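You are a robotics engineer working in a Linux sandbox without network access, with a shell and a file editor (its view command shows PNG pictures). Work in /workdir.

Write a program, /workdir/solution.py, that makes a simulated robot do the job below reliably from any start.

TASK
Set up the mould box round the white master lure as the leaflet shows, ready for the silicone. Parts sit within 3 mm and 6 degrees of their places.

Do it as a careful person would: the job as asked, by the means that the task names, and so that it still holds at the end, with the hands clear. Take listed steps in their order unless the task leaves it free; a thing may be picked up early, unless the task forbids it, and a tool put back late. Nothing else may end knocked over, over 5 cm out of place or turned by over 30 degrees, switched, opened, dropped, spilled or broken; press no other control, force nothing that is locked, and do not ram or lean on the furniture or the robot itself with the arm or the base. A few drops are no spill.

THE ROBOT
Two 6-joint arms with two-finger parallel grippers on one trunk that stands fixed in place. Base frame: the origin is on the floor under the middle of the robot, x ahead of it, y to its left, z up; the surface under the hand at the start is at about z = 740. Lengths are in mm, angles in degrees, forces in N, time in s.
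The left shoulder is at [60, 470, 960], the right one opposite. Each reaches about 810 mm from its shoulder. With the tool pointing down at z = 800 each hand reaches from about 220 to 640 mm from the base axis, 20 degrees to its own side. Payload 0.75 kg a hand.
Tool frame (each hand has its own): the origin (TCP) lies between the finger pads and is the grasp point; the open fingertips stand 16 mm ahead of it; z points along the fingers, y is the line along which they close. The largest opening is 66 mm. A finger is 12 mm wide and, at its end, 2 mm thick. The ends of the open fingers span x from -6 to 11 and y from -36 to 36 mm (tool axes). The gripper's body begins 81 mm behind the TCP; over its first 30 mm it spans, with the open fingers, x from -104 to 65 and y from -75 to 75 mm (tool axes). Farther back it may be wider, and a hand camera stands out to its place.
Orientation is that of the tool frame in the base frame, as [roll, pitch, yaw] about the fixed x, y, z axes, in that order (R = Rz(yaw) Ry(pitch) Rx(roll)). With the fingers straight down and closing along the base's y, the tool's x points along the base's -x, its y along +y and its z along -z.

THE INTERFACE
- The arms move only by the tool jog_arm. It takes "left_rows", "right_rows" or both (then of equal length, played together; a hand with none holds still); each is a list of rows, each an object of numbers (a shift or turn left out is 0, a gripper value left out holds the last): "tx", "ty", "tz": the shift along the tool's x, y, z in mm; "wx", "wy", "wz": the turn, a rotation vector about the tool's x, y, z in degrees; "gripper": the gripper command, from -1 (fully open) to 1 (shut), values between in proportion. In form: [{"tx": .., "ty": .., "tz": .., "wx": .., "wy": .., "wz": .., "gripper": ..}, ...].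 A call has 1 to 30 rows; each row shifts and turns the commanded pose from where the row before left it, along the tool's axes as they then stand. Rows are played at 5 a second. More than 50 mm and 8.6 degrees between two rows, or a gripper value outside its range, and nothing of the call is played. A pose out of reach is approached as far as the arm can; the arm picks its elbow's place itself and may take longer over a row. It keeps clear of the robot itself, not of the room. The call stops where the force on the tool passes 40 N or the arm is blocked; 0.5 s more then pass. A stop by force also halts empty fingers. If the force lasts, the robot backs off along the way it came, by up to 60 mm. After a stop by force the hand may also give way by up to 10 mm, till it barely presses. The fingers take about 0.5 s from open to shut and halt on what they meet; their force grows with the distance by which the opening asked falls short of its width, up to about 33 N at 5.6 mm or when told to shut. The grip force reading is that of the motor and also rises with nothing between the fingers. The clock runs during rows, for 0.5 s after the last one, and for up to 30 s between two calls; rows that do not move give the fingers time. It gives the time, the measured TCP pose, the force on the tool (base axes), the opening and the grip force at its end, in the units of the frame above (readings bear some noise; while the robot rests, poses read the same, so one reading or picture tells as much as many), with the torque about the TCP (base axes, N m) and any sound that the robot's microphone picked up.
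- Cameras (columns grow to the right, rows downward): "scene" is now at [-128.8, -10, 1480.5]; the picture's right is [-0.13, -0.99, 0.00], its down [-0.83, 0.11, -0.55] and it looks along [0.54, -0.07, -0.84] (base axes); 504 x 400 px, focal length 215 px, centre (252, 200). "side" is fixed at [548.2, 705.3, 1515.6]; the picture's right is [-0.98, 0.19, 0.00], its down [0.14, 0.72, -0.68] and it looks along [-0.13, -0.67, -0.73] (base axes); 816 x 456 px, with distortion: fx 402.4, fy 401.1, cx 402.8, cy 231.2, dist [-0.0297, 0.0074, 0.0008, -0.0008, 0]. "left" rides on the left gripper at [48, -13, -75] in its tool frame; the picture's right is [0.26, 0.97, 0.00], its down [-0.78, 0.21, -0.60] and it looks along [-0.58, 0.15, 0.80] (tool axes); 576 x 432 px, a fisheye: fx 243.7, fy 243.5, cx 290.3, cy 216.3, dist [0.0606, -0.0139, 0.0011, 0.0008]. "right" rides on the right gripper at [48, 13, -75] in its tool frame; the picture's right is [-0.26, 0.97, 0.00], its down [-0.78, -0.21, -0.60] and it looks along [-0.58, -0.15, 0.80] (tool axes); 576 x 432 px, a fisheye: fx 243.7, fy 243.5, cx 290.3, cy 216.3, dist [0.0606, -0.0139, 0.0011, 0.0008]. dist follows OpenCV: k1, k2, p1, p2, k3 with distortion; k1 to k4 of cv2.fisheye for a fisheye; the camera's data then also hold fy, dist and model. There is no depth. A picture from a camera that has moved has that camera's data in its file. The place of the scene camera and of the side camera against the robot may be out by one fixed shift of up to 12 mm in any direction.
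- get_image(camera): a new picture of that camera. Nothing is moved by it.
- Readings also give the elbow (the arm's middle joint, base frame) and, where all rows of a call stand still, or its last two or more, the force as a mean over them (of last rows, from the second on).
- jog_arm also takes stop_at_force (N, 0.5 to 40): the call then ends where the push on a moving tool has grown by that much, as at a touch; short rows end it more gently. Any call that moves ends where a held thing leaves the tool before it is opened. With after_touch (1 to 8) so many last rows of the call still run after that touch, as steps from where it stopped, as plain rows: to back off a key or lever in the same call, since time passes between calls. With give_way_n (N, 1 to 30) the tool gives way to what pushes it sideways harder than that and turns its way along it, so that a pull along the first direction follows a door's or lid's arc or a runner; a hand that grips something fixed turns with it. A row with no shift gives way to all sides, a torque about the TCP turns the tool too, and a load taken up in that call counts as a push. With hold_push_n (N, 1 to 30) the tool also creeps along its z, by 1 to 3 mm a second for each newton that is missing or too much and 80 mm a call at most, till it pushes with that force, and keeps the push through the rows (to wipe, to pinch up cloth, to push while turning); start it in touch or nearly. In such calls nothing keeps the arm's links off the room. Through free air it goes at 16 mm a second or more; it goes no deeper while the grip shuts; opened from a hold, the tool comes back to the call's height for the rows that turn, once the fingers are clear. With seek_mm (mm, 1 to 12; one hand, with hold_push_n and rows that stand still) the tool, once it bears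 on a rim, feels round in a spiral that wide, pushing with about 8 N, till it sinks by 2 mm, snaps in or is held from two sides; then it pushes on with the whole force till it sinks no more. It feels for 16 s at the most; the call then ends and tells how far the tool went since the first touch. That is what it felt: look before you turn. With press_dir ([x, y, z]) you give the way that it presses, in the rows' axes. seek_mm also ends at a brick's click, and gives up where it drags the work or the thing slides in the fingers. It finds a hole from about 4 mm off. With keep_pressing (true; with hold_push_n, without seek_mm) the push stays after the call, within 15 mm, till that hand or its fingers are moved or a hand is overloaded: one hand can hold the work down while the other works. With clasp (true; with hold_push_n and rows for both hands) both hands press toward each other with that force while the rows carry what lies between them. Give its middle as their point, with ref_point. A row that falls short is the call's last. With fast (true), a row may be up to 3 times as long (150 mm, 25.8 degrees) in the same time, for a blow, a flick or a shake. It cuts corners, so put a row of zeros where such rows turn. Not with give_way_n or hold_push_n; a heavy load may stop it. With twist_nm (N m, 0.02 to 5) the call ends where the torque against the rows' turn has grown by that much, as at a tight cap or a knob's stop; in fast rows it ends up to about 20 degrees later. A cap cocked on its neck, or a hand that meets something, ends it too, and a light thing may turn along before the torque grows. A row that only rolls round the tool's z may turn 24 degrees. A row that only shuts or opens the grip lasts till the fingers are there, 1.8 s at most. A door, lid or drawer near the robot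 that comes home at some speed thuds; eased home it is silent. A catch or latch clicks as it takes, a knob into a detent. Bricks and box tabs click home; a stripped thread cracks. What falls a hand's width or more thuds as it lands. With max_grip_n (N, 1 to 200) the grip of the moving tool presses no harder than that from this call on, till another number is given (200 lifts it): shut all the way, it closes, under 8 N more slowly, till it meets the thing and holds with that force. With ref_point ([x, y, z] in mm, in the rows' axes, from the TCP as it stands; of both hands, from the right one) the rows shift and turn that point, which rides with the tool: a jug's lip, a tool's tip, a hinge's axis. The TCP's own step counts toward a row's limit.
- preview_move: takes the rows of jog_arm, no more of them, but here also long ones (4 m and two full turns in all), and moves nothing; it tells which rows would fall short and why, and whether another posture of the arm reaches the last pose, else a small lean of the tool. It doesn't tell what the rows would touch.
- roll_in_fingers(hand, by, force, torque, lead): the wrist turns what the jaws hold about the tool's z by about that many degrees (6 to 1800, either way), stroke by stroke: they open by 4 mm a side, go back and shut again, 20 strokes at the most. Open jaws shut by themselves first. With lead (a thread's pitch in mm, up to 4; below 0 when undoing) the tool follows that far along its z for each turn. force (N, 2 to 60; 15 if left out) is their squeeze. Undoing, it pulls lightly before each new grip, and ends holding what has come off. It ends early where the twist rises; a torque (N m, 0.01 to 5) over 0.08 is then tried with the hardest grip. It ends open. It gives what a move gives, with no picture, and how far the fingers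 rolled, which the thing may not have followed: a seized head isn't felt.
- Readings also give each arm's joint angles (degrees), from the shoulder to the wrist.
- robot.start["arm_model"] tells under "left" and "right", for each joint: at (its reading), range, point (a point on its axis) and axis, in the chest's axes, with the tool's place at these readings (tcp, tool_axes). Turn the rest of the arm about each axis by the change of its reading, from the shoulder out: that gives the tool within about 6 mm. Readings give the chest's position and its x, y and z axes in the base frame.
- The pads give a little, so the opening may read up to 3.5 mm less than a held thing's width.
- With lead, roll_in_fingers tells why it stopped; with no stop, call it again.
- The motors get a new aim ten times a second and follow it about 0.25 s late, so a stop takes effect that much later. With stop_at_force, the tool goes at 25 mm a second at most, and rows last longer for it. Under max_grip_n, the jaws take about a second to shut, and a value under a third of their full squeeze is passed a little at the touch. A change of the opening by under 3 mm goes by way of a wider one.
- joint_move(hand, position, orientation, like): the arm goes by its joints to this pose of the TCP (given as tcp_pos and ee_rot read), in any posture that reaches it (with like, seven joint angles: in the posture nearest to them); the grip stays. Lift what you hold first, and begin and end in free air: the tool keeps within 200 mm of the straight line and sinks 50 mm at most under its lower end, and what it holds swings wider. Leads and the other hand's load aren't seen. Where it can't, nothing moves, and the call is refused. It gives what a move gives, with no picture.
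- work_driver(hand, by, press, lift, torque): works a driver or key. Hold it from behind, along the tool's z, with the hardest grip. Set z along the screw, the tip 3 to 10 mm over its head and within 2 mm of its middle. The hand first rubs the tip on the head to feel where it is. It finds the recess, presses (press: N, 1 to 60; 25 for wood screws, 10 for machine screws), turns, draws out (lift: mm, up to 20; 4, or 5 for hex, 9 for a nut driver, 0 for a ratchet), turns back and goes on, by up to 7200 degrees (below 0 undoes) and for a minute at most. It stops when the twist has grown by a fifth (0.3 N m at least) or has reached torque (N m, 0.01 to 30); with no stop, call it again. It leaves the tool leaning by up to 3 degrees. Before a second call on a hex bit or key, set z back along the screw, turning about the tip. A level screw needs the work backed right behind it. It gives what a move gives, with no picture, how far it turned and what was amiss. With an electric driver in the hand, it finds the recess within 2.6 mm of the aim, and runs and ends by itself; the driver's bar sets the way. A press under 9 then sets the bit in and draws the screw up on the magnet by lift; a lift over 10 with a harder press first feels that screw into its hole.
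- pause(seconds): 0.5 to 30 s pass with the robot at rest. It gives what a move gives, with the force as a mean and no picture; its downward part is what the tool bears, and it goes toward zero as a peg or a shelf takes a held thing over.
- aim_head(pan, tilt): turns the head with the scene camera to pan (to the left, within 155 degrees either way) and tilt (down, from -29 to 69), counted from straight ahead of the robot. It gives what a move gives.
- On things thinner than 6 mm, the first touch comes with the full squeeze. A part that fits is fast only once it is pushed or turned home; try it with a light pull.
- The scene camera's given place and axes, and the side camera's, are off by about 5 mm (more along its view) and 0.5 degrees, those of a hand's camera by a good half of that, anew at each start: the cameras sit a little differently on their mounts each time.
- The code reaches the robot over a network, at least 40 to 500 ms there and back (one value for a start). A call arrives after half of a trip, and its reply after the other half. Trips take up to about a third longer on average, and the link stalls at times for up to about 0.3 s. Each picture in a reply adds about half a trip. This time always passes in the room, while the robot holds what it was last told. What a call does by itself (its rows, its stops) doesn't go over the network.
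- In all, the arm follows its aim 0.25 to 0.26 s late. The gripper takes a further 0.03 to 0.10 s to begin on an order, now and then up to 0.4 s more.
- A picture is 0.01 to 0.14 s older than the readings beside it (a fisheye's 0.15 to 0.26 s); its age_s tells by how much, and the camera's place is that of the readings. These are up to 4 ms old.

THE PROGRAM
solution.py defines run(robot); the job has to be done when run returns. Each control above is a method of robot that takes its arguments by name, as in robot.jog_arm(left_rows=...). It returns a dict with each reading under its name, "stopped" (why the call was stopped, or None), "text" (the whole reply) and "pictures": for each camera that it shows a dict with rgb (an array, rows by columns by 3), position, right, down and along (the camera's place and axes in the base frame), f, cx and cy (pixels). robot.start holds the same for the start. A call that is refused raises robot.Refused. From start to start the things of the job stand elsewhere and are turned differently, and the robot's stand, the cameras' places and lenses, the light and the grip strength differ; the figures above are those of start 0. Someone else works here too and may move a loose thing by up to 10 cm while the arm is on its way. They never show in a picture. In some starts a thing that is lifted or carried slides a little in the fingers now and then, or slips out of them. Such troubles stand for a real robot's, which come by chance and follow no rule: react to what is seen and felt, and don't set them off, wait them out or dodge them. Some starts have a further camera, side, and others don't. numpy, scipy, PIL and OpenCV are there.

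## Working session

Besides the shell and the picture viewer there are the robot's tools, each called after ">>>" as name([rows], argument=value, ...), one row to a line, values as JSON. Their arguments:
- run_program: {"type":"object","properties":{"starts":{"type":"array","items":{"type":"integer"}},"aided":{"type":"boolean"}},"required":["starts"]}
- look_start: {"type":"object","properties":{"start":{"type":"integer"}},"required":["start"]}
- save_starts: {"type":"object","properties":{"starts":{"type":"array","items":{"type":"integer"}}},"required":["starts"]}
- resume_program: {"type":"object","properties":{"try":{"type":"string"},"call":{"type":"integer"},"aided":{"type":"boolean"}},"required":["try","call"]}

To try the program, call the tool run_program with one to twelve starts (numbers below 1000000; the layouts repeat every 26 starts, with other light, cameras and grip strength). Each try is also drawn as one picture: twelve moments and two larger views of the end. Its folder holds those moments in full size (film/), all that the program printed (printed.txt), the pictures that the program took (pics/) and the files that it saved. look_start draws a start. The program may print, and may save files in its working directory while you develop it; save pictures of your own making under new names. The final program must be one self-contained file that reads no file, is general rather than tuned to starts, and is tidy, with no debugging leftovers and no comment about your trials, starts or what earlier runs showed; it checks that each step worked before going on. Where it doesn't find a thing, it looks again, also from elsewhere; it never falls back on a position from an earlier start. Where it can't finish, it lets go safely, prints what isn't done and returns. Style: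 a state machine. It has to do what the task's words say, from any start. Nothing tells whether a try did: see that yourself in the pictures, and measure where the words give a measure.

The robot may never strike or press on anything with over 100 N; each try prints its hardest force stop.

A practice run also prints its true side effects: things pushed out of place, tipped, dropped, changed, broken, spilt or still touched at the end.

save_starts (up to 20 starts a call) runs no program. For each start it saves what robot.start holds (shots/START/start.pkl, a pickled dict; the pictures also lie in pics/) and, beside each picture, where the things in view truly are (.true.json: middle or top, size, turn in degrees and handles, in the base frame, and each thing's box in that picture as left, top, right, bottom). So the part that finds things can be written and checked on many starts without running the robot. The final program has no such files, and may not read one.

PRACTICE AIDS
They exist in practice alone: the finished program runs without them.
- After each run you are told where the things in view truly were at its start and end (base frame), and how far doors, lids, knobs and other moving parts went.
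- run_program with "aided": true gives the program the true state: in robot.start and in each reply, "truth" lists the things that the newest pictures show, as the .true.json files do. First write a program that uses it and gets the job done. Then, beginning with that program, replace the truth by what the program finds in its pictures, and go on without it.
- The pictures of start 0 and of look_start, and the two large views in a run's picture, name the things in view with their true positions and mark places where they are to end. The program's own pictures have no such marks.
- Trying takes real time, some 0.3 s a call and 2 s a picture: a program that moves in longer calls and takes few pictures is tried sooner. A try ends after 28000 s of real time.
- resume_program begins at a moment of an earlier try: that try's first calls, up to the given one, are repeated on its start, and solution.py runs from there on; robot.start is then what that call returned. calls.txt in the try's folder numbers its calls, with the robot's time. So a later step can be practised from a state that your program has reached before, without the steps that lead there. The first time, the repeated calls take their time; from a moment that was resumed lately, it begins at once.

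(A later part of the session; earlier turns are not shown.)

```bash
cd /workdir && sed -n 420,600p parts/70_job.py; cat parts/90_dev.py
```

```text
        self.check_hold(view)
        return State.CARRY

    def carry(self):
        """Takes the part to its seat if the hand can; else to the other hand or to a spot on the table."""
        arm, part, kind = self.arm, self.part, self.part.kind
        around, held = Obstacles(self.scene.things([part])), Stop(arm, None, inv(arm.hold), None, arm.width, None)
        self.carries += 1
        if self.place and self.spot is None and self.carries <= MOST_CARRIES:
            seats = self.scene.seats(self.place)
            self.leave = not self.passed and Station(kind, seats, [arm], around, LEAVING, held).cheapest()
            if self.leave:
                self.travel(arm, shift(0, 0, kind.rise) @ self.leave.tool)
                return State.SEAT
            if self.passed or kind.wall:
                seat = Station(kind, seats, self.arms, around, LEAVING)
                _, _, self.leave, take = plan_hand_over(self.scene, part, [(0, held)], self.other(arm), seat)
                if take:
                    self.travel(arm, self.leave.tool)
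                    self.take = take
                    return State.HAND_OVER
        for drop, planned in itertools.product((0, 4, 8, 14), (True, False)[self.spot is None:]):
            spots = [self.spot] if planned else free_spots(self.scene, part)
            self.leave = Station(kind, spots, [arm], around, LEAVING, held, drop=drop).cheapest()
            if self.leave:
                self.travel(arm, shift(0, 0, RISE) @ self.leave.tool)
                return State.SET_DOWN
        raise Setback(f'there is no spot for the {kind.name}')

    def hand_over(self):
        giver, kind = self.arm, self.part.kind
        self.check_hold(giver.look())
        take = self.take._replace(pose=giver.tool @ giver.hold @ inv(self.leave.pose) @ self.take.pose)
        way = -take.tool[:3, 2]
        self.travel(take.arm, drawn_back(take.arm, take.tool)[1])
        view = self.come_up(take, way)
        match = locate(kind.shape, take.pose, [view], upright_spread(take.pose, (2.5, 2.5, 2.5, 1, 1, 1)), giver.things()[:3], 4)
        if match.score < .4 or not self.close_on(take._replace(pose=match.pose), way):
            raise Setback(f'the other hand did not get hold of the {kind.name}')
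        giver.grip(self.leave.opening)
        giver.part, self.passed = None, False
        self.withdraw(giver)
        self.check_hold(take.arm.look())
        return State.CARRY

    def seat(self):
        part = self.part
        self.seat_pose = inv(self.scene.base_of(self.place)) @ self.leave.pose
        self.slide(self.tool_for(self.observe_seat(), part.kind.rims[0] + 9))
        (self.tuck_in if part.kind.name == 'bed' else self.tap_in)(self.observe_seat())
        part.pose, part.on = self.scene.base_of(self.place) @ self.seat_pose, 'plate'
        self.let_go()
        return State.CHECK

    def set_down(self):
        arm, spot = self.arm, self.leave.pose
        self.check_hold(arm.look())
        for height in (16, 5, -2):
            self.slide(self.tool_for(spot, height), free=height > 5)
        self.part.pose, self.place = shift(-self.offset(spot)[:2], 0) @ spot, None
        self.let_go()
        return State.CHECK

    def check(self):
        part, place, kind, view = self.part, self.place, self.part.kind, self.arm.look()
        if not place:
            match = relocate(self.scene, part, [view], 3)
            if match.score < (.5 if kind.wall else .4):
                self.forget(part)
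                raise Setback(f'the {kind.name} did not stay where it was set down')
            part.pose = match.pose
            return State.CHOOSE
        match, seated = self.judge(part, [self.on_plate(view)])
        if not seated or part.place or kind.name == 'lure':
            view = self.look_at(apply(part.pose, kind.cloud), np.array([120, 160]) + kind.shape.radius / 2, but=[part])
            match, seated = self.judge(part, [self.on_plate(view)])
        self.astray = gap(part.pose, match.pose)[0]
        if kind.name == 'lure' and match.score > .5 and 1.6 < abs(self.astray) < 15 and self.alignings < MOST_ALIGNINGS:
            return State.ALIGN
        if not seated and part.place and match.score > .5 and not taking_station(self.scene, self.arms, part).cheapest():
            print(f'Not done: the {kind.name} sits badly, where the fingers cannot get at it.')
        elif not seated:
            self.take_back(part, match)
            raise Setback(f'the {kind.name} does not sit in its place')
        if kind.name == 'peg' and part.tumbled and self.turnings < MOST_TURNINGS:
            return State.EXAMINE
        if kind.name == 'bed' and not part.place:
            part.pose = part.pose @ step(gap(part.pose, match.pose) * FLAT / 2)
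        newly, part.place, place.part = not part.place, place, part
        if newly and kind.name == 'peg' and all(other.place for other in self.scene.parts_of(kind)):
            self.doubted += [lure for lure in self.scene.parts_of(KINDS['lure']) if lure.place]
        self.unsure = self.unsure or newly and not self.scene.next_places()
        return State.CHOOSE

    def align(self):
        """Slides the lure along its cavity, held lightly with the fingertips on the bed."""
        part, seat = self.part, self.part.pose
        stop = Station(part.kind, [seat], self.arms, Obstacles(self.scene.things([part])), LEAVING).cheapest()
        self.alignings += 1 if stop else MOST_ALIGNINGS
        if stop:
            self.anchor(self.come_up(stop, Z))
            arm, over = stop.arm, apply(inv(seat) @ stop.tool, FINGER_CLOUD)[:, 2].min() + LURE_RISE
            arm.grip(stop.opening)
            for height in (20, 6, -1):
                self.slide(shift(seat[:3, 0] * self.astray + Z * (height - over)) @ self.drift @ stop.tool, free=height > 5)
            arm.grip(0, LIGHT_GRIP)
            for _ in range(3):
                if abs(self.astray) > .8 and arm.slide(shift(seat[:3, 0] * -self.astray) @ arm.tool, free=False):
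                    self.astray = gap(seat, self.judge(part, [self.on_plate(arm.look())])[0].pose)[0]
            self.leave = stop
            self.let_go()
        return State.CHECK

    def examine(self):
        """Looks down on a seated peg that has tumbled before; one that stands on its chamfered end is taken out again."""
        part, evidence = self.part, 0.
        top = apply(part.pose, np.insert(circle(4), 2, 11, 1))
        for x, y in circle(20, count=8):
            view = self.on_plate(self.look_at(top, (110, 110), but=[part], eye=top.mean(0) + (x, y, 108)))
            match, _ = self.judge(part, [view])
            evidence += chamfer_evidence(match.pose, view)
            if abs(evidence) > .25:
                break
        if evidence > 0:
            part.tumbled = False
            return State.CHECK
        self.turnings += 1
        self.take_back(part, Match(part.pose @ pose(rx(180)), score=1))
        return State.CHOOSE

    def inspect(self):
        placed, views = [part for part in self.scene.parts if part.place], []
        self.look_over(apply(self.scene.pose_of('plate'), PLATE.creases[::8, :3]), views, 2, (190, 250), ['plate', *placed])
        self.drift = np.eye(4)
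        if not any(self.anchor(view) for view in views):
            self.look_over(self.table_points(), views, 4)
            find_plate(self.scene, views)
            raise Setback('the plate is not where it was')
        views = [self.on_plate(view) for view in views]
        uncovered = [part for part in placed if part.kind.name != 'bed' or len(placed) == 1]
        self.unsure, self.doubted = False, [part for part in uncovered if not self.judge(part, views)[1]]
        return State.CHOOSE

    def recover(self):
        if 'room' not in self.scene.fixtures:
            return State.SURVEY
        meeting = norm(self.arms[0].tool[:3, 3] - self.arms[1].tool[:3, 3]) < 200
        for arm in self.arms:
            if arm.part and not arm.holding:
                arm.part.pose = arm.tool @ arm.hold
                self.scene.dropped.add(arm.part.kind)
                self.forget(arm.part)
                arm.part = None
            if not arm.part and (meeting or arm is self.arm):
                arm.grip(min(FULLY_OPEN, arm.opening + 8))
                if meeting:
                    self.withdraw(arm)
        arm = self.arm = next((arm for arm in self.arms if arm.part), self.arm)
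        arm.slide(arm.tool_at(raised(arm, arm.joints, CRUISE)))
        arm.settle(arm.joints)
        self.spot = None
        return State.CARRY if arm.part else State.CHOOSE

    def finish(self):
        arm = self.arm
        if arm.part:
            points = apply(arm.tool @ arm.hold, arm.part.kind.cloud)
            drop = (points[:, 2] - np.maximum(Obstacles(self.scene.things([arm.part])).floor(points), TABLE)).min()
            arm.slide(shift(0, 0, -drop) @ arm.tool, free=False)
            arm.grip(min(FULLY_OPEN, arm.opening + 10))
            arm.part = None
        for arm in self.arms:
            arm.slide(arm.tool_at(raised(arm, arm.joints, CRUISE + 40)))
            arm.follow([arm.home])
        return State.DONE


def run(robot):
    Job(robot).run()


# ================================================================ DEV ONLY
import resource, pickle, time, os, sys, traceback
np.set_printoptions(suppress=True, linewidth=220, precision=1, floatmode='fixed')
DEV = dict(limit=1500, skip=())
_LOG, _EV, _S = open('log.txt', 'w', buffering=1), [], dict(clock=0, truth=[], calls=0, pics=0, job=None, t0=time.time())
_NAMES = {'parting bed': 'bed', 'master lure': 'lure', 'sprue wedge': 'wedge', 'brass key peg': 'peg', 'grooved corner post': 'post',
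          'long mould wall': 'long wall', 'short mould wall': 'short wall', 'mould plate': 'plate'}
_SH = {id(k.shape): n for n, k in KINDS.items()} | {id(s): n for n, s in LANDMARKS.items()} | {id(ROOM): 'room', id(LEAFLET): 'leaflet'}
def _note(*a): print('%6.1f c%d' % (_S['clock'], _S['calls']), *a, file=_LOG)
class _Stop(Exception): pass
class _Proxy:
    def __init__(s, r): s.r, s.start, s.Refused = r, r.start, r.Refused
    def __getattr__(s, n):
        def call(**k):
            if _S['clock'] > DEV['limit']: raise _Stop()
            r = getattr(s.r, n)(**k); _S['calls'] += 1; _S['clock'] = r.get('clock', _S['clock']); _S['truth'] = r.get('truth') or _S['truth']
            if n == 'get_image': _S['pics'] += 1
            if r.get('stopped') or 'seek_mm' in k or 'short by' in r['text'] or 'heard' in r['text'] or 'sound' in r['text']:
                _note('   !', n, r.get('stopped'), ' / '.join(l for l in r['text'].split('\n') if not l.startswith(('left_', 'right_', 'chest', 'head', 'clock', 'truth')))[:420])
            _EV.append(('call', _S['calls'], n, {a: b for a, b in k.items() if 'rows' not in a}, {a: b for a, b in r.items() if a not in ('pictures', 'text', 'truth')}))
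            return r
        return call
def _true(name, T):
    c = [t for t in _S['truth'] if _NAMES.get(t['name']) == name]
    return min(c, key=lambda t: norm(T[:3, 3] - t['centre'])) if c else None
def _rel(name, T):
    """truth of a part against its seat, in the true plate's frame"""
    t, p, P = _true(name, T), _true('plate', T), _S['job'].scene.fixtures['plate'][1]
    if not t or not p: return 'T?'
    return 'TRUE %s t%d' % (np.array(t['centre']) - p['centre'] - (T[:3, 3] - P[:3, 3]), t['tilt'])
_look = Arm.look
def _look2(s):
    v = _look(s); v.n = _S['pics']; v.call = _S['calls']
    _EV.append(('view', v.n, s.hand, v.joints, v.opening, v.pose.copy(), s.mount, s.tint, cv2.imencode('.jpg', v.rgb, [1, 96])[1], (v.focal, v.centre, v.dist), _S['truth'])); return v
Arm.look = _look2
_locate = locate
def locate(shape, T, views, spread, blockers=(), tries=1):
    m = _locate(shape, T, views, spread, blockers, tries)
    if len(views) == 1 and hasattr(views[0], 'n'): name = 'assembly' if shape is _S.get('assembly') else _SH.get(id(shape)); _EV.append(('match', views[0].n, name, T, m.pose, m.score, m.count, views[0].pose.copy(), spread)); _S['m', name] = m
    return m
def _wrap(name, after):
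    f = getattr(Job, name)
    def g(s, *a, **k):
        _S['job'] = s
        try: r = f(s, *a, **k)
        except Setback as e:
            if name.upper() in State.__members__: _note(name.upper(), 'SETBACK', e, 'p%d' % _S['pics'])
            raise
        after(s, r); return r
    setattr(Job, name, g)
def _sc(n): m = _S.get(('m', n)); return '%.2f/%d' % (m.score, m.count) if m else '-'
def _survey(s, r):
    _note('SURVEY', 'p%d' % _S['pics'], len(s.calibration.sightings), 'sightings', s.calibration.values[:30], 'real %.0f' % (time.time() - _S['t0']), os.cpu_count())
    for n, (_, T) in s.scene.fixtures.items(): _note('  ', n, T[:3, 3], '%.1f' % heading(T[:, 0]))
    _note('  ', *['%s %s t%.0f;' % (p.kind.name, p.pose[:3, 3].round().astype(int), angle(p.pose[:3, 2], Z)) for p in s.scene.parts])
    _EV.append(('scene', {n: T for n, (_, T) in s.scene.fixtures.items()}, [(p.kind.name, p.pose) for p in s.scene.parts], s.calibration.values))
    s.scene.steps = [st for st in s.scene.steps if st[0].kind.name not in DEV['skip']]
def _stop(x): return '%s tilt%.0f%s o%.0f%s' % (x.arm.hand[0], angle(x.tool[:3, 2], -Z) * np.sign(-x.tool[2, 0]), ' SKEW%s' % x.askew[3:] if x.askew.any() else '', x.opening, apply(x.grip, TIP).round().astype(int))
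def _choose(s, r):
    if r is State.APPROACH: _note('CHOOSE', s.part.kind.name, s.part.pose[:3, 3], '->', s.place and s.place.poses[0][:2, 3], _stop(s.take), 'SPOT %s' % s.spot[:3, 3] if s.spot is not None else '', 'PASS' * s.passed, 'cpu %.0f' % time.process_time())
def _hold(s): return gap(shift(TIP), s.arm.hold @ s.take.grip @ shift(TIP))
def _approach(s, r):
    t = _true(s.part.kind.name, s.part.pose); _note('APPROACH', r.name, 'p%d' % _S['pics'], _sc(s.part.kind.name), s.part.pose[:3, 3], t and t['centre'])
_wrap('survey', _survey); _wrap('choose', _choose); _wrap('approach', _approach)
_fit_hold = Job.fit_hold
def _fit_hold2(s, view, hold, sigmas, tries=2):
    m = _fit_hold(s, view, hold, sigmas, tries)
    if sigmas is FIRM: _S['firm'], _S['slid'] = '%.2f/%d' % (m.score, m.count), ''
    else: _S['slid'] = _S.get('slid', '') + '%.2f,' % m.score
    return m
Job.fit_hold = _fit_hold2
_check_hold = Job.check_hold
def _check_hold2(s, view):
    g = s.arm.gripped; _check_hold(s, view)
    _S['hold'] = 'hold %s %s %s%s o%.1f' % (_hold(s), _S['firm'], _S['slid'], ' SLID' * (g is not s.arm.gripped), s.arm.opening)
    if sys._getframe(1).f_code.co_name in ('sink', 'hand_over', 'set_down'): _note('    look p%d' % _S['pics'], _S['hold'], *([_now(s)] if sys._getframe(1).f_code.co_name == 'sink' else []))
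Job.check_hold = _check_hold2
_wrap('grasp', lambda s, r: _note('GRASP', 'p%d' % _S['pics'], _S['hold'], 'F', s.arm.reply[s.arm.hand + '_grasp_force']))
def _seat(s): return s.scene.base_of(s.place) @ s.seat_pose
def _now(s): return '%s %s' % (gap(s.drift @ _seat(s), s.arm.tool @ s.arm.hold), _rel(s.part.kind.name, _seat(s)))
_wrap('hover', lambda s, r: _note('    hover', -s.offset(s.drift @ _seat(s))))
_wrap('sink', lambda s, r: _note('    sink ', -s.offset(s.drift @ _seat(s)), 'F', s.arm.reply[s.arm.hand + '_wrist_force']))
_wrap('observe_seat', lambda s, r: _note('  obs p%d' % _S['pics'], -s.offset(r), _sc('assembly'), _S['hold'], _rel(s.part.kind.name, _seat(s))))
for _n in ('search', 'seat', 'set_down', 'inspect', 'recover', 'finish', 'hand_over', 'align', 'examine'): _wrap(_n, lambda s, r, n=_n: n == 'seat' or _note(n.upper(), r and r.name, 'p%d' % _S['pics']))
_wrap('carry', lambda s, r: r is State.SEAT or _note('CARRY', r.name, _stop(s.leave), s.leave.pose[:3, 3], _stop(s.take) if r is State.HAND_OVER else ''))
_wrap('check', lambda s, r: _note('CHECK', s.part.kind.name, r.name, 'p%d' % _S['pics'], _sc(s.part.kind.name), _rel(s.part.kind.name, s.part.pose)))
_assembly = Scene.assembly
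def _assembly2(s):
    shape, parts = _assembly(s); _S['assembly'] = shape; return shape, parts
Scene.assembly = _assembly2
_judge = Job.judge
def _judge2(s, part, views):
    m, ok = _judge(s, part, views); off = misfit(part.kind, m.pose, part.pose)
    if not ok or sys._getframe(1).f_code.co_name == 'check': _note('  judge', part.kind.name, ok, '%.2f/%d' % (m.score, m.count), -off, np.array(foot_moves(part.kind, part.pose, off)), _sc('assembly'), _rel(part.kind.name, part.pose))
    return m, ok
Job.judge = _judge2
_slide = Job.slide
def _slide2(s, tool, **k):
    _slide(s, tool, **k); who = sys._getframe(1).f_code.co_name
    if who in ('tuck_in', 'feed_in'): _note('    ' + who[:4], gap(s.drift @ _seat(s), s.arm.tool @ s.arm.hold), 'F', s.arm.reply[s.arm.hand + '_wrist_force'], 'o', s.arm.opening, s.arm.reply[s.arm.hand + '_grasp_force'])
Job.slide = _slide2
_follow = Arm.follow
def _follow2(s, waypoints, rest=1, free=True, **k):
    q0, sag, fr, s0 = s.joints, s.sag, s.friction, s.sense; r = _follow(s, waypoints, rest, free, **k)
    _EV.append(('follow', _S['calls'], s.hand, q0, waypoints[-1], s.aim, s.joints, s0, s.sense, sag, fr, free, r, sys._getframe(1).f_code.co_name)); return r
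Arm.follow = _follow2
_ce = chamfer_evidence
def chamfer_evidence(T, view):
    e = _ce(T, view); _note('    chamfer p%d %.2f' % (view.n, e), 'a%.0f d%.0f' % (angle(view.eye - T[:3, 3], Z), norm(view.eye - T[:3, 3])), _rel('peg', T)); return e
def run(robot):
    try: Job(_Proxy(robot)).run()
    except _Stop: _note('TIME UP')
    except Exception: _note(traceback.format_exc()); print(traceback.format_exc()[-150:])
    finally:
        pickle.dump(_EV, open('ev.pkl', 'wb')); j = _S['job']
        print('placed', sum(p.part is not None for p in j.scene.places), 'clock', _S['clock'], 'real %.0f cpu %.0f' % (time.time() - _S['t0'], time.process_time()), 'pics', _S['pics'], 'MB', resource.getrusage(0).ru_maxrss // 1024)
```

```bash
cd /workdir && cat parts/20_shapes.py parts/25_parts.py parts/30_vision.py
```

```text
# ---------------------------------------------------------------- shapes

class Solid:
    """A convex piece of a shape."""

    def __init__(self, points):
        hull = ConvexHull(np.asarray(points, float))
        self.planes = np.unique(hull.equations.round(4), axis=0)
        self.points = hull.points[hull.vertices]
        self.middle = (self.points.min(0) + self.points.max(0)) / 2
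        self.radius = norm(self.points - self.middle, axis=1).max()

    def distance(self, points):
        return (points @ self.planes[:, :3].T + self.planes[:, 3]).max(-1)

    def hides(self, eye, points, grow=0.):
        """Which of the points lie behind this solid as seen from the eye."""
        hidden = np.zeros(len(points), bool)
        near = norm(np.cross(unit(points - eye), self.middle - eye), axis=1) < self.radius + 3 * abs(grow)
        if near.any():
            a = self.planes[:, :3] @ eye + self.planes[:, 3] - grow
            b = points[near] @ self.planes[:, :3].T + self.planes[:, 3] - grow
            t = a / (a - b + 1e-12)
            enter = np.where(a > 0, np.where(b < 0, t, 9), 0).max(1)
            hidden[near] = enter < np.where((a <= 0) & (b > 0), t, 1).min(1)
        return hidden


def block(xs, ys, zs):
    return Solid(list(itertools.product(xs, ys, zs)))


def rectangle(x, y, at=(0, 0)):
    return np.array([(x, -y), (x, y), (-x, y), (-x, -y)], float) + at


def circle(radius, at=(0, 0), count=16):
    a = np.arange(count) * 2 * np.pi / count
    return radius * np.c_[np.cos(a), np.sin(a)] + at


def crease(a, b, face, other, spacing=2.5):
    """Samples along an edge: point, direction and the normals of the faces that meet there."""
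    a, b = np.asarray(a, float), np.asarray(b, float)
    count = max(1, int(round(norm(b - a) / spacing)))
    along = (np.arange(count)[:, None] + .5) / count
    return np.hstack([a + along * (b - a), np.tile(np.r_[unit(b - a), face, other], (count, 1))])


def rim(outline, z, face=Z, spacing=2.5):
    """The creases round an anticlockwise outline; a clockwise one is the rim of a hole."""
    ends = np.c_[outline, np.full(len(outline), z)]
    return np.vstack([crease(a, b, face, unit(np.cross(b - a, Z)), spacing) for a, b in zip(ends, np.roll(ends, -1, 0))])


def prism(outline, low, high, spacing=2.5, upright_spacing=2.5):
    outline = np.asarray(outline, float)
    sides = unit(np.cross(np.c_[np.roll(outline, -1, 0) - outline, np.zeros(len(outline))], Z))
    upright = [crease((*p, low), (*p, high), a, b, upright_spacing)
               for p, a, b in zip(outline, sides, np.roll(sides, 1, 0)) if np.cross(b, a)[2] > .5]
    return np.vstack([rim(outline, high, Z, spacing), rim(outline, low, -Z, spacing), *upright])


def rounded(creases, by):
    """The creases drawn in as far as rounded edges seem to be."""
    face, other = creases[:, 6:9], creases[:, 9:]
    return np.hstack([creases[:, :3] - by * (face + other) / (1 + (face * other).sum(1, keepdims=True)), creases[:, 3:]])


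def apply_to_creases(T, creases):
    return np.hstack([apply(T, creases[:, :3]), (creases[:, 3:].reshape(-1, 3) @ T[:3, :3].T).reshape(-1, 9)])


def polyhedron(points, spacing=1.5):
    """The creases of the convex body round the points."""
    hull = ConvexHull(points)
    faces = hull.equations[:, :3]
    return np.vstack([crease(*hull.points[np.delete(hull.simplices[i], k)], faces[i], faces[j], spacing)
                      for i, around in enumerate(hull.neighbors) for k, j in enumerate(around)
                      if i < j and faces[i] @ faces[j] < .9999])


def skin_of(rings):
    """Pairs of neighbouring points, each with its normal, on the smooth body through a stack of closed rings."""
    normals = unit(np.cross(np.roll(rings, -1, 1) - np.roll(rings, 1, 1), np.gradient(rings, axis=0)))
    grid = np.dstack([rings, normals])
    return np.vstack([np.dstack([grid, np.roll(grid, 1, 1)]).reshape(-1, 12),
                      np.dstack([grid[1:, ::4], grid[:-1, ::4]]).reshape(-1, 12)])


class Shape:
    """What a thing looks like and the room it takes: creases, a smooth skin, convex solids and a berth to be left round them."""

    def __init__(self, solids, creases=(), skin=(), berth=0.):
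        self.solids, self.berth = solids, berth
        self.creases = np.vstack([np.zeros((0, 12)), *creases])
        self.skin = np.vstack([np.zeros((0, 12)), *skin])
        self.corners = np.vstack([s.points for s in solids])
        self.radius = norm(self.corners, axis=1).max()

    def hides(self, eye, points, grow=0.):
        return np.any([s.hides(eye, points, grow) for s in self.solids], 0)

    def outline(self, eye):
        """Points and directions of the edges seen from the eye, and which of them border the background."""
        c = self.creases
        sight = unit(eye - c[:, :3])
        front = np.c_[(sight * c[:, 6:9]).sum(1), (sight * c[:, 9:]).sum(1)]
        sharp = (c[:, 6:9] * c[:, 9:]).sum(1) < .6
        seen = (front.max(1) > .02) & (sharp | (front.min(1) < 0) | (c[:, 6:9] == c[:, 9:]).all(1))
        a, b = (((eye - self.skin[:, i:i + 3]) * self.skin[:, i + 3:i + 6]).sum(1) for i in (0, 6))
        grazed = a * b < 0
        share = (a[grazed] / (a - b)[grazed])[:, None]
        contour = self.skin[grazed, :6] * (1 - share) + self.skin[grazed, 6:] * share
        points = np.vstack([c[seen, :3], contour[:, :3]])
        outward = np.vstack([c[seen, 6:9] + c[seen, 9:], contour[:, 3:]])
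        along = np.vstack([c[seen, 3:6], unit(np.cross(eye - contour[:, :3], contour[:, 3:]))])
        along[(np.cross(along, points - eye) * outward).sum(1) < 0] *= -1
        border = np.r_[front[seen].min(1) < 0, np.ones(grazed.sum(), bool)]
        clear = ~self.hides(eye, points, -.5)
        return points[clear], along[clear], border[clear]


def finger_solids(side):
    """One finger, with the inner face of its tip at y = 0."""
    blade = [(-1.2, 0, 16), (9, 0, 16), (-1.2, 1.5, 16), (9.4, 1.5, 16),
             (-27, 7, -57.5), (20, 5.4, -39.5), (21, 24.5, -41.5), (-8, 28, -59.5), (20, 7.5, -59.5)]
    knuckle = [(x, y, z) for x, z in circle(10.5, (17.5, -51), 12) for y in (7, 28.5)]
    root = list(itertools.product((-22, 19.5), (7.3, 29), (-57.5, -82)))
    return [Solid(np.array(points) * (1, side, 1)) for points in (blade, knuckle, root)]


FINGERS = {side: Shape(finger_solids(side)) for side in (1, -1)}
TIP, CAMERA_AT = np.array([4., 0, 16]), np.array([48.2, 12.8, -74.5])
HAND_BODY = Shape([block((-32, 32), (-78, 78), (-112, -80)), block((-106, 0), (-26, 26), (-140, -90)),
                   block((-46, 46), (-46, 46), (-300, -100)), block((32, 68), (-31, 31), (-106, -70))])


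def at_tip(d):
    """A step about the point between the fingertips, in the tool's axes."""
    return shift(TIP) @ step(d) @ shift(-TIP)


def finger_poses(tool, opening):
    return [(FINGERS[side], tool @ shift(0, side * opening / 2, 0)) for side in (1, -1)]


def finger_outline(opening):
    """The finger edges that stand out against the background in the hand's own camera."""
    lines = []
    for side in (1, -1):
        edges = [((-2.94, .52, 10.5), (-24.7, 6.48, -51.5)), ((9.83, 1.55, 12.5), (16.85, 16.64, -22.5))]
        lines += [crease(*((np.array(e) + (0, opening / 2, 0)) * (1, side, 1)), X, X, 1.5) for e in edges]
    return Shape([block((0, 1), (0, 1), (90, 91))], lines)


# ---------------------------------------------------------------- the parts, each about its own middle

TABLE, BOARD = 740., 749.
PLATE_TOP, RECESS_DEPTH, SOCKET_DEPTH = 11.25, 2.3, 11.
SOCKETS = [(x, y) for x in (103, -103) for y in (32, -32)]
BED_TOP, HOLE_DEPTH, POCKET_DEPTH, LURE_RISE = 8., 8.5, 6., 1.1
BED_RISE = 2 * BED_TOP - RECESS_DEPTH
HOLES = [(x, y) for x in (-79, 66.2) for y in (19, -19)]
CAVITY_X = [-84.5, -83, -80, -76, -70, -62, -54, -45, -35, -25, -12, 0, 15, 30, 45, 58, 62, 65]
CAVITY_LEFT = [1.2, 3.5, 7.2, 9.9, 12.3, 14.7, 16.6, 18.6, 20.6, 21.2, 20.1, 18.4, 15.2, 11.8, 8.5, 5.5, 4.2, 1.8]
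CAVITY_RIGHT = [-.8, -2.8, -5.5, -7.8, -11, -14.4, -16.4, -17.1, -17.5, -17.6, -17.2, -16.8, -14.6, -12, -9.6, -7.1, -5.4, -2.4]
# The lure's cross-sections: x, the middle in y, half the width, half the height.
LURE_SECTIONS = np.array([
    [-74.4, -73, -70, -65, -58, -48, -36, -22, -8, 8, 25, 42, 56, 65.7, 71.1, 74],
    [-1.8, -1.4, -.8, -.7, -1.3, -1.8, -1, .1, -.1, -.8, -1.7, -2.4, -2.6, -2.5, -2.2, -1.9],
    [1, 2.9, 5.8, 8.7, 11.7, 14.8, 16.8, 18.4, 18, 16.7, 13.2, 9.5, 7.3, 5.5, 4.1, 1.3],
    [1, 2.5, 4.2, 5.7, 7, 8.2, 8.8, 9.4, 9.1, 8.4, 7.1, 5.5, 4.2, 3.2, 2.2, .7]])


def plate_shape():
    top, floor = PLATE_TOP, PLATE_TOP - RECESS_DEPTH
    solids = [block((-135, 135), (-60, 60), (-top, top - SOCKET_DEPTH)), block((-92.5, 92.5), (-29.5, 29.5), (0, floor)),
              block((-100.5, 100.5), (-21.5, 21.5), (0, floor))]
    creases = [prism(rectangle(135, 60), -top, top, 4)]
    for s in (1, -1):
        solids += [block((-135, 135), (s * 42.5, s * 60), (0, top)), block((s * 113.5, s * 135), (-60, 60), (0, top)),
                   block((-92.5, 92.5), (s * 29.5, s * 60), (0, top)), block((s * 100.5, s * 135), (-21.5, 21.5), (0, top))]
        for a, b, inward in (((-90, 29.5), (90, 29.5), -Y), ((100.5, -20), (100.5, 20), -X)):
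            a, b = s * np.array(a), s * np.array(b)
            creases += [crease((*a, floor), (*b, floor), s * inward, s * inward, 4),
                        crease((*a, top), (*b, top), -s * inward, -s * inward, 4)]
    for x, y in SOCKETS:
        edge = rim(rectangle(10.5, 10.5, (x, y))[::-1], top)
        creases.append(edge[(np.abs(edge[:, 0]) > 100.5) | (np.abs(edge[:, 1]) > 29.5)])
    return Shape(solids, creases)


def bed_shape():
    corner = [(100, 21), (92.1, 21), (92.1, 29)]
    half = [(x, -y) for x, y in corner[::-1]] + corner
    cavity = list(zip(CAVITY_X, CAVITY_LEFT)) + list(zip(CAVITY_X, CAVITY_RIGHT))[::-1]
    pocket = [(69.2, 4.7), (98.5, 10.6), (98.5, -10.6), (69.2, -4.7)]
    holes = [cavity, pocket] + [circle(5, at)[::-1] for at in HOLES]
    return Shape([block((-100, 100), (-21, 21), (-8, 8)), block((-92.1, 92.1), (-29, 29), (-8, 8))],
                 [prism(half + [(-x, -y) for x, y in half], -8, 8, 3)] + [rim(np.array(h), BED_TOP, Z, 3) for h in holes])


def lure_shape():
    """The lure as it lies on level ground, its tail a little down."""
    x, a = np.r_[-74.4, -74, np.arange(-73, 74, 2), 73.7, 74], np.arange(24) * np.pi / 12
    middle, width, height = (np.interp(x, LURE_SECTIONS[0], row)[:, None] for row in LURE_SECTIONS[1:])
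    bulge = 1 + .07 * np.sin(2 * a) ** 2
    rings = np.stack([x[:, None] + 0 * a, middle + width * np.cos(a) * bulge, height * np.sin(a) * bulge], -1) @ ry(2).T
    return Shape([Solid(rings[i:j:4, ::3].reshape(-1, 3) * (1, .92, .92)) for i, j in ((1, 46), (45, 78))],
                 skin=[skin_of(rings)], berth=1.5)


def wedge_shape():
    points = np.array([(x, side * y, z - 9.5) for side in (1, -1) for x, y, z in (
        (-14.2, 3.8, 0), (14, 10.1, 0), (-14.2, 3.8, 9.9), (14, 10.1, 12.4), (-13.1, 2.8, 14.4), (12.3, 8, 18.8))])
    return Shape([Solid(points)], [polyhedron(points)])


def peg_shape():
    def ring(radius, z):
        return np.c_[circle(radius), np.full(16, z)]
    shoulder_rim = rim(circle(4.45), 8.6)
    shoulder_rim[:, 6:9] = unit(shoulder_rim[:, 9:] + .7 * Z)
    return Shape([Solid(np.vstack([ring(4.1, -10.5), ring(4.4, 8.6), ring(2.7, 10.7)]))],
                 [rim(circle(4.15), -10.5, -Z), shoulder_rim, rim(circle(2.7), 10.7)],
                 [skin_of(np.array([ring(4.1 + .25 * k, -10 + 18 * k) for k in np.linspace(0, 1, 13)]))])


def post_shape():
    side = [(9.85, -9.85), (9.85, -3.2), (5.4, -3.2), (5.4, 3.2), (9.85, 3.2)]
    outline = [(rz(90 * k) @ (x, y, 0))[:2] for k in range(4) for x, y in side]
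    bars = [block((s * 3.2, s * 9.85), (t * 3.2, t * 9.85), (-31, 31)) for s in (1, -1) for t in (1, -1)]
    return Shape([block((-5.4, 5.4), (-5.4, 5.4), (-31, 31))] + bars, [rounded(prism(outline, -31, 31, 1.5, 4), .2)])


def wall_shape(half):
    points = np.array([(s * x, t * y, z) for s in (1, -1) for t in (1, -1) for z in (25, -25)
                       for x, y in ((half - 1.3, 2.3), (half, 1.3))])
    return Shape([Solid(points)], [rounded(polyhedron(points, 2.5), .17)])


def board_shape(fittings):
    """A wooden board, its top at z = 0, with blocks (x, y, half length, half width, height) on it."""
    boxes = [((0, 0, 145, 120), -9, 0)] + [(f[:4], 0, f[4]) for f in fittings]
    return Shape([block((x - a, x + a), (y - b, y + b), (low, high)) for (x, y, a, b), low, high in boxes],
                 [prism(rectangle(a, b, (x, y)), low, high, 4) for (x, y, a, b), low, high in boxes])


PLATE, BED = plate_shape(), bed_shape()
LURE, WEDGE, PEG, POST = lure_shape(), wedge_shape(), peg_shape(), post_shape()
LONG_WALL, SHORT_WALL = wall_shape(97.1), wall_shape(26.1)
PARTS_BOARD = board_shape([(100, 0, 15, 90, 7)])
WALLS_BOARD = board_shape([(-85, 0, 21, 105, 7)] + [(x + side * 7, end * y, 4, 15, 12) for side in (1, -1) for end in (1, -1)
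                                                    for x, y in ((-15, 55), (50, 60), (115, 60))])
LANDMARKS = {'plate': PLATE, 'parts board': PARTS_BOARD, 'walls board': WALLS_BOARD}
RACK = [(kind, pose(rz(-90), (x, y, 28))) for kind, x, y in (
    ('short wall', -15, 55), ('short wall', -15, -55), ('long wall', 50, 0), ('long wall', 115, 0))]


# ---------------------------------------------------------------- pictures

class View:
    """A picture with its lens and the camera's pose in the base frame."""

    def __init__(self, picture):
        self.rgb = np.ascontiguousarray(picture['rgb'][..., :3])
        self.focal = np.array([picture['f'], picture.get('fy', picture['f'])])
        self.centre = np.array([picture['cx'], picture['cy']])
        self.fisheye = picture.get('model') == 'fisheye'
        self.dist = np.array(picture.get('dist', np.zeros(4)), float)[:4] * (1, 1, self.fisheye, self.fisheye)
        u, _, vt = np.linalg.svd(np.column_stack([picture['right'], picture['down'], picture['along']]))
        self.pose = pose(u @ vt, picture['position'])
        self.tone = np.log(cv2.GaussianBlur(self.rgb.astype(np.float32), (0, 0), .7) + 40)
        self.arm, self.joints, self.opening, self.mount = None, None, 0., np.eye(4)

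    def _stretch(self, t):
        return 1 + np.polyval([*self.dist[::-1], 0], t * t)

    def image_of(self, points):
        """Pixels of points in the camera's own frame."""
        r = np.hypot(points[..., 0], points[..., 1]) + 1e-9
        t = np.arctan2(r, points[..., 2])
        t = np.minimum(t, 1.5) if self.fisheye else np.tan(np.minimum(t, 1.2))
        return points[..., :2] * (t * self._stretch(t) / r)[..., None] * self.focal + self.centre

    def project(self, points):
        return self.image_of(apply(inv(self.pose), points))

    def rays(self, pixels):
        x = (np.asarray(pixels, float) - self.centre) / self.focal
        t = r = norm(x, axis=-1) + 1e-9
        for _ in range(6):
            t = r / self._stretch(t)
        t = t if self.fisheye else np.arctan(t)
        return np.concatenate([x * (np.sin(t) / r)[..., None], np.cos(t)[..., None]], -1) @ self.pose[:3, :3].T

    def on_plane(self, pixels, z):
        rays = self.rays(pixels)
        return self.eye + rays * ((z - self.eye[2]) / np.minimum(rays[..., 2], -1e-3))[..., None]

    @property
    def eye(self):
        return self.pose[:3, 3]

    @property
    def tool(self):
        return self.pose @ inv(self.mount)

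    def colours(self, pixels):
        """Redness, yellowness and lightness at the pixels, as logarithms."""
        red, green, blue = np.moveaxis(np.log(np.exp(sample(self.tone, pixels)) - 30), -1, 0)
        return np.stack([red - green, green - blue, blue], -1)

    def framed(self, pixels, margin=4):
        height, width = self.rgb.shape[:2]
        inside = ((pixels >= margin) & (pixels < (width - 1 - margin, height - 1 - margin))).all(-1)
        return inside & (norm(pixels - self.centre, axis=-1) < (1.15 * self.focal[0] - margin if self.fisheye else 1e4))

    def sees(self, points, blockers=(), grow=1.2):
        """Which points are in the picture and hidden neither by the fingers nor by the blockers."""
        seen = self.framed(self.project(points))
        for shape, T in [*(finger_poses(self.tool, self.opening) if self.arm else ()), *blockers]:
            if seen.any():
                local = inv(T)
                seen[seen] = ~shape.hides(apply(local, self.eye), apply(local, points[seen]), grow)
        return seen


def sample(image, pixels):
    pixels = pixels.astype(np.float32)
    return cv2.remap(image, pixels[..., 0], pixels[..., 1], cv2.INTER_LINEAR, borderMode=cv2.BORDER_REPLICATE)


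class Edges:
    """The edges that a shape at pose T shows in a view, and how they shift with that pose."""

    def __init__(self, view, shape, T, blockers=(), most=500):
        points, along, border = shape.outline(apply(inv(T), view.eye))
        keep = np.flatnonzero(view.sees(apply(T, points), blockers))
        keep = keep[np.linspace(0, len(keep) - 1, min(most, len(keep))).astype(int)]
        points, along, M = points[keep], along[keep], inv(view.pose) @ T
        self.view, self.points, self.border, self.count = view, points, border[keep], len(keep)
        self.pixels = view.image_of(apply(M, points))
        slopes = np.stack([view.image_of(apply(M, points + .01 * e)) - self.pixels for e in np.eye(3)], -1) / .01
        self.tangent = unit(np.einsum('nij,nj->ni', slopes, along))
        self.normal = self.tangent[:, ::-1] * (1, -1)
        moves = np.einsum('ni,nij->nj', self.normal, slopes)
        self.jacobian = np.hstack([moves, np.radians(np.cross(points, moves))])
        _, cell, crowd = np.unique((self.pixels // 2.5) @ (1, 1e4), return_inverse=True, return_counts=True)
        self.share = 1 / crowd[cell]

    def strength(self, reach):
        """How much the picture changes across each edge, at offsets of half a pixel up to the reach."""
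        offsets = np.arange(-reach - 1, reach + 1.01, .5)
        at = self.pixels[:, None] + offsets[:, None] * self.normal[:, None]
        tone = sum(sample(self.view.tone, at + k * self.tangent[:, None]) for k in (-1.3, 0, 1.3)) / 3
        slope = (tone[:, 4:] - tone[:, :-4]) / 2
        grey = slope.mean(2)
        return offsets[2:-2], np.sqrt(grey ** 2 + 4 * ((slope - grey[..., None]) ** 2).mean(2))

    def nearest(self, reach):
        """Offset and strength of the picture's edge nearest to each of the shape's."""
        offsets, E = self.strength(reach + 1)
        peak = (E[:, 1:-1] >= E[:, :-2]) & (E[:, 1:-1] > E[:, 2:])
        merit = peak * np.minimum(E[:, 1:-1], 2 * CLEAR_EDGE) * np.exp(-(offsets[1:-1] / reach) ** 2)
        k, i = merit.argmax(1) + 1, np.arange(self.count)
        a, b, c = E[i, k - 1], E[i, k], E[i, k + 1]
        return offsets[k] + .25 * (a - c) / np.minimum(a - 2 * b + c, -1e-6), b * (merit.max(1) > 0)


CLEAR_EDGE = .05


class Match:
    """A shape's pose as found in pictures, with how well it is pinned down and borne out."""

    def __init__(self, T, information=np.zeros((6, 6)), score=0., count=0):
        self.pose, self.information, self.score, self.count = T, information, score, count


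def search(shape, T, views, spread, blockers=(), scales=(1, .5, .25), count=1500):
    """Tries poses round T, spread as given (columns: one-sigma steps), for the one richest in edges."""
    for scale in scales:
        tries = RNG.normal(size=(count, spread.shape[1])) @ spread.T * scale * RNG.uniform(.3, 1.3, (count, 1))
        tries[0], merit, seen = 0, np.zeros(count), 0
        for view in views:
            edges = Edges(view, shape, T, blockers, 200)
            if edges.count:
                moved = tries @ edges.jacobian.T
                reach = int(min(45, np.percentile(np.abs(moved[:100]), 98) + 3))
                E = gaussian_filter1d(np.minimum(edges.strength(reach)[1] / (2 * CLEAR_EDGE), 1), max(1, reach / 6), 1)
                index = np.clip(np.round((moved + reach) * 2).astype(int), 0, E.shape[1] - 1)
                merit += E[np.arange(edges.count), index] @ edges.share
                seen += edges.share.sum()
        T = T @ step(tries[merit.argmax()])
    return Match(T, score=merit.max() / (seen + 10), count=seen)


def refine(shape, T, views, spread, blockers=(), reaches=(4, 3, 2, 2), anchor=None):
    """Draws the shape's edges onto the pictures' by robust least squares, within the spread."""
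    held = np.zeros(spread.shape[1]) if anchor is None else np.linalg.lstsq(spread, gap(anchor, T), rcond=None)[0]
    for reach in reaches:
        edges = [e for e in (Edges(view, shape, T, blockers) for view in views) if e.count]
        if sum(e.count for e in edges) < 8:
            return Match(T)
        offset, strength = np.hstack([e.nearest(reach) for e in edges])
        J, share = np.vstack([e.jacobian for e in edges]), np.hstack([e.share for e in edges])
        A, d = J @ spread, np.zeros(spread.shape[1])
        for _ in range(6):
            weight = share * np.minimum(strength / CLEAR_EDGE, 1) ** 2 / (1 + ((offset - A @ d) / (.3 * reach)) ** 2) ** 2
            d = np.linalg.solve(A.T @ (A * weight[:, None]) + np.eye(len(d)), A.T @ (weight * offset) - held)
        T, held = T @ step(spread @ d), held + d
    agrees = (np.abs(offset - A @ d) < .9) * np.minimum(strength / CLEAR_EDGE, 1)
    return Match(T, J.T @ (J * weight[:, None]), np.average(agrees, weights=share), len(agrees))


def locate(shape, T, views, spread, blockers=(), tries=1):
    matches = [refine(shape, search(shape, T, views, spread, blockers).pose, views, spread, blockers, anchor=T)
               for _ in range(tries)]
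    return max(matches, key=lambda m: m.score)


def spread_about(T, frame, sigmas):
    """Steps of the pose T that shift it along, and turn it about, the axes of another frame."""
    columns = [gap(T, frame @ step(np.eye(6)[i] * .01) @ inv(frame) @ T) * s / .01 for i, s in enumerate(sigmas) if s]
    return np.array(columns).T


def upright_spread(T, sigmas):
    return spread_about(T, shift(T[:3, 3]), sigmas)
```

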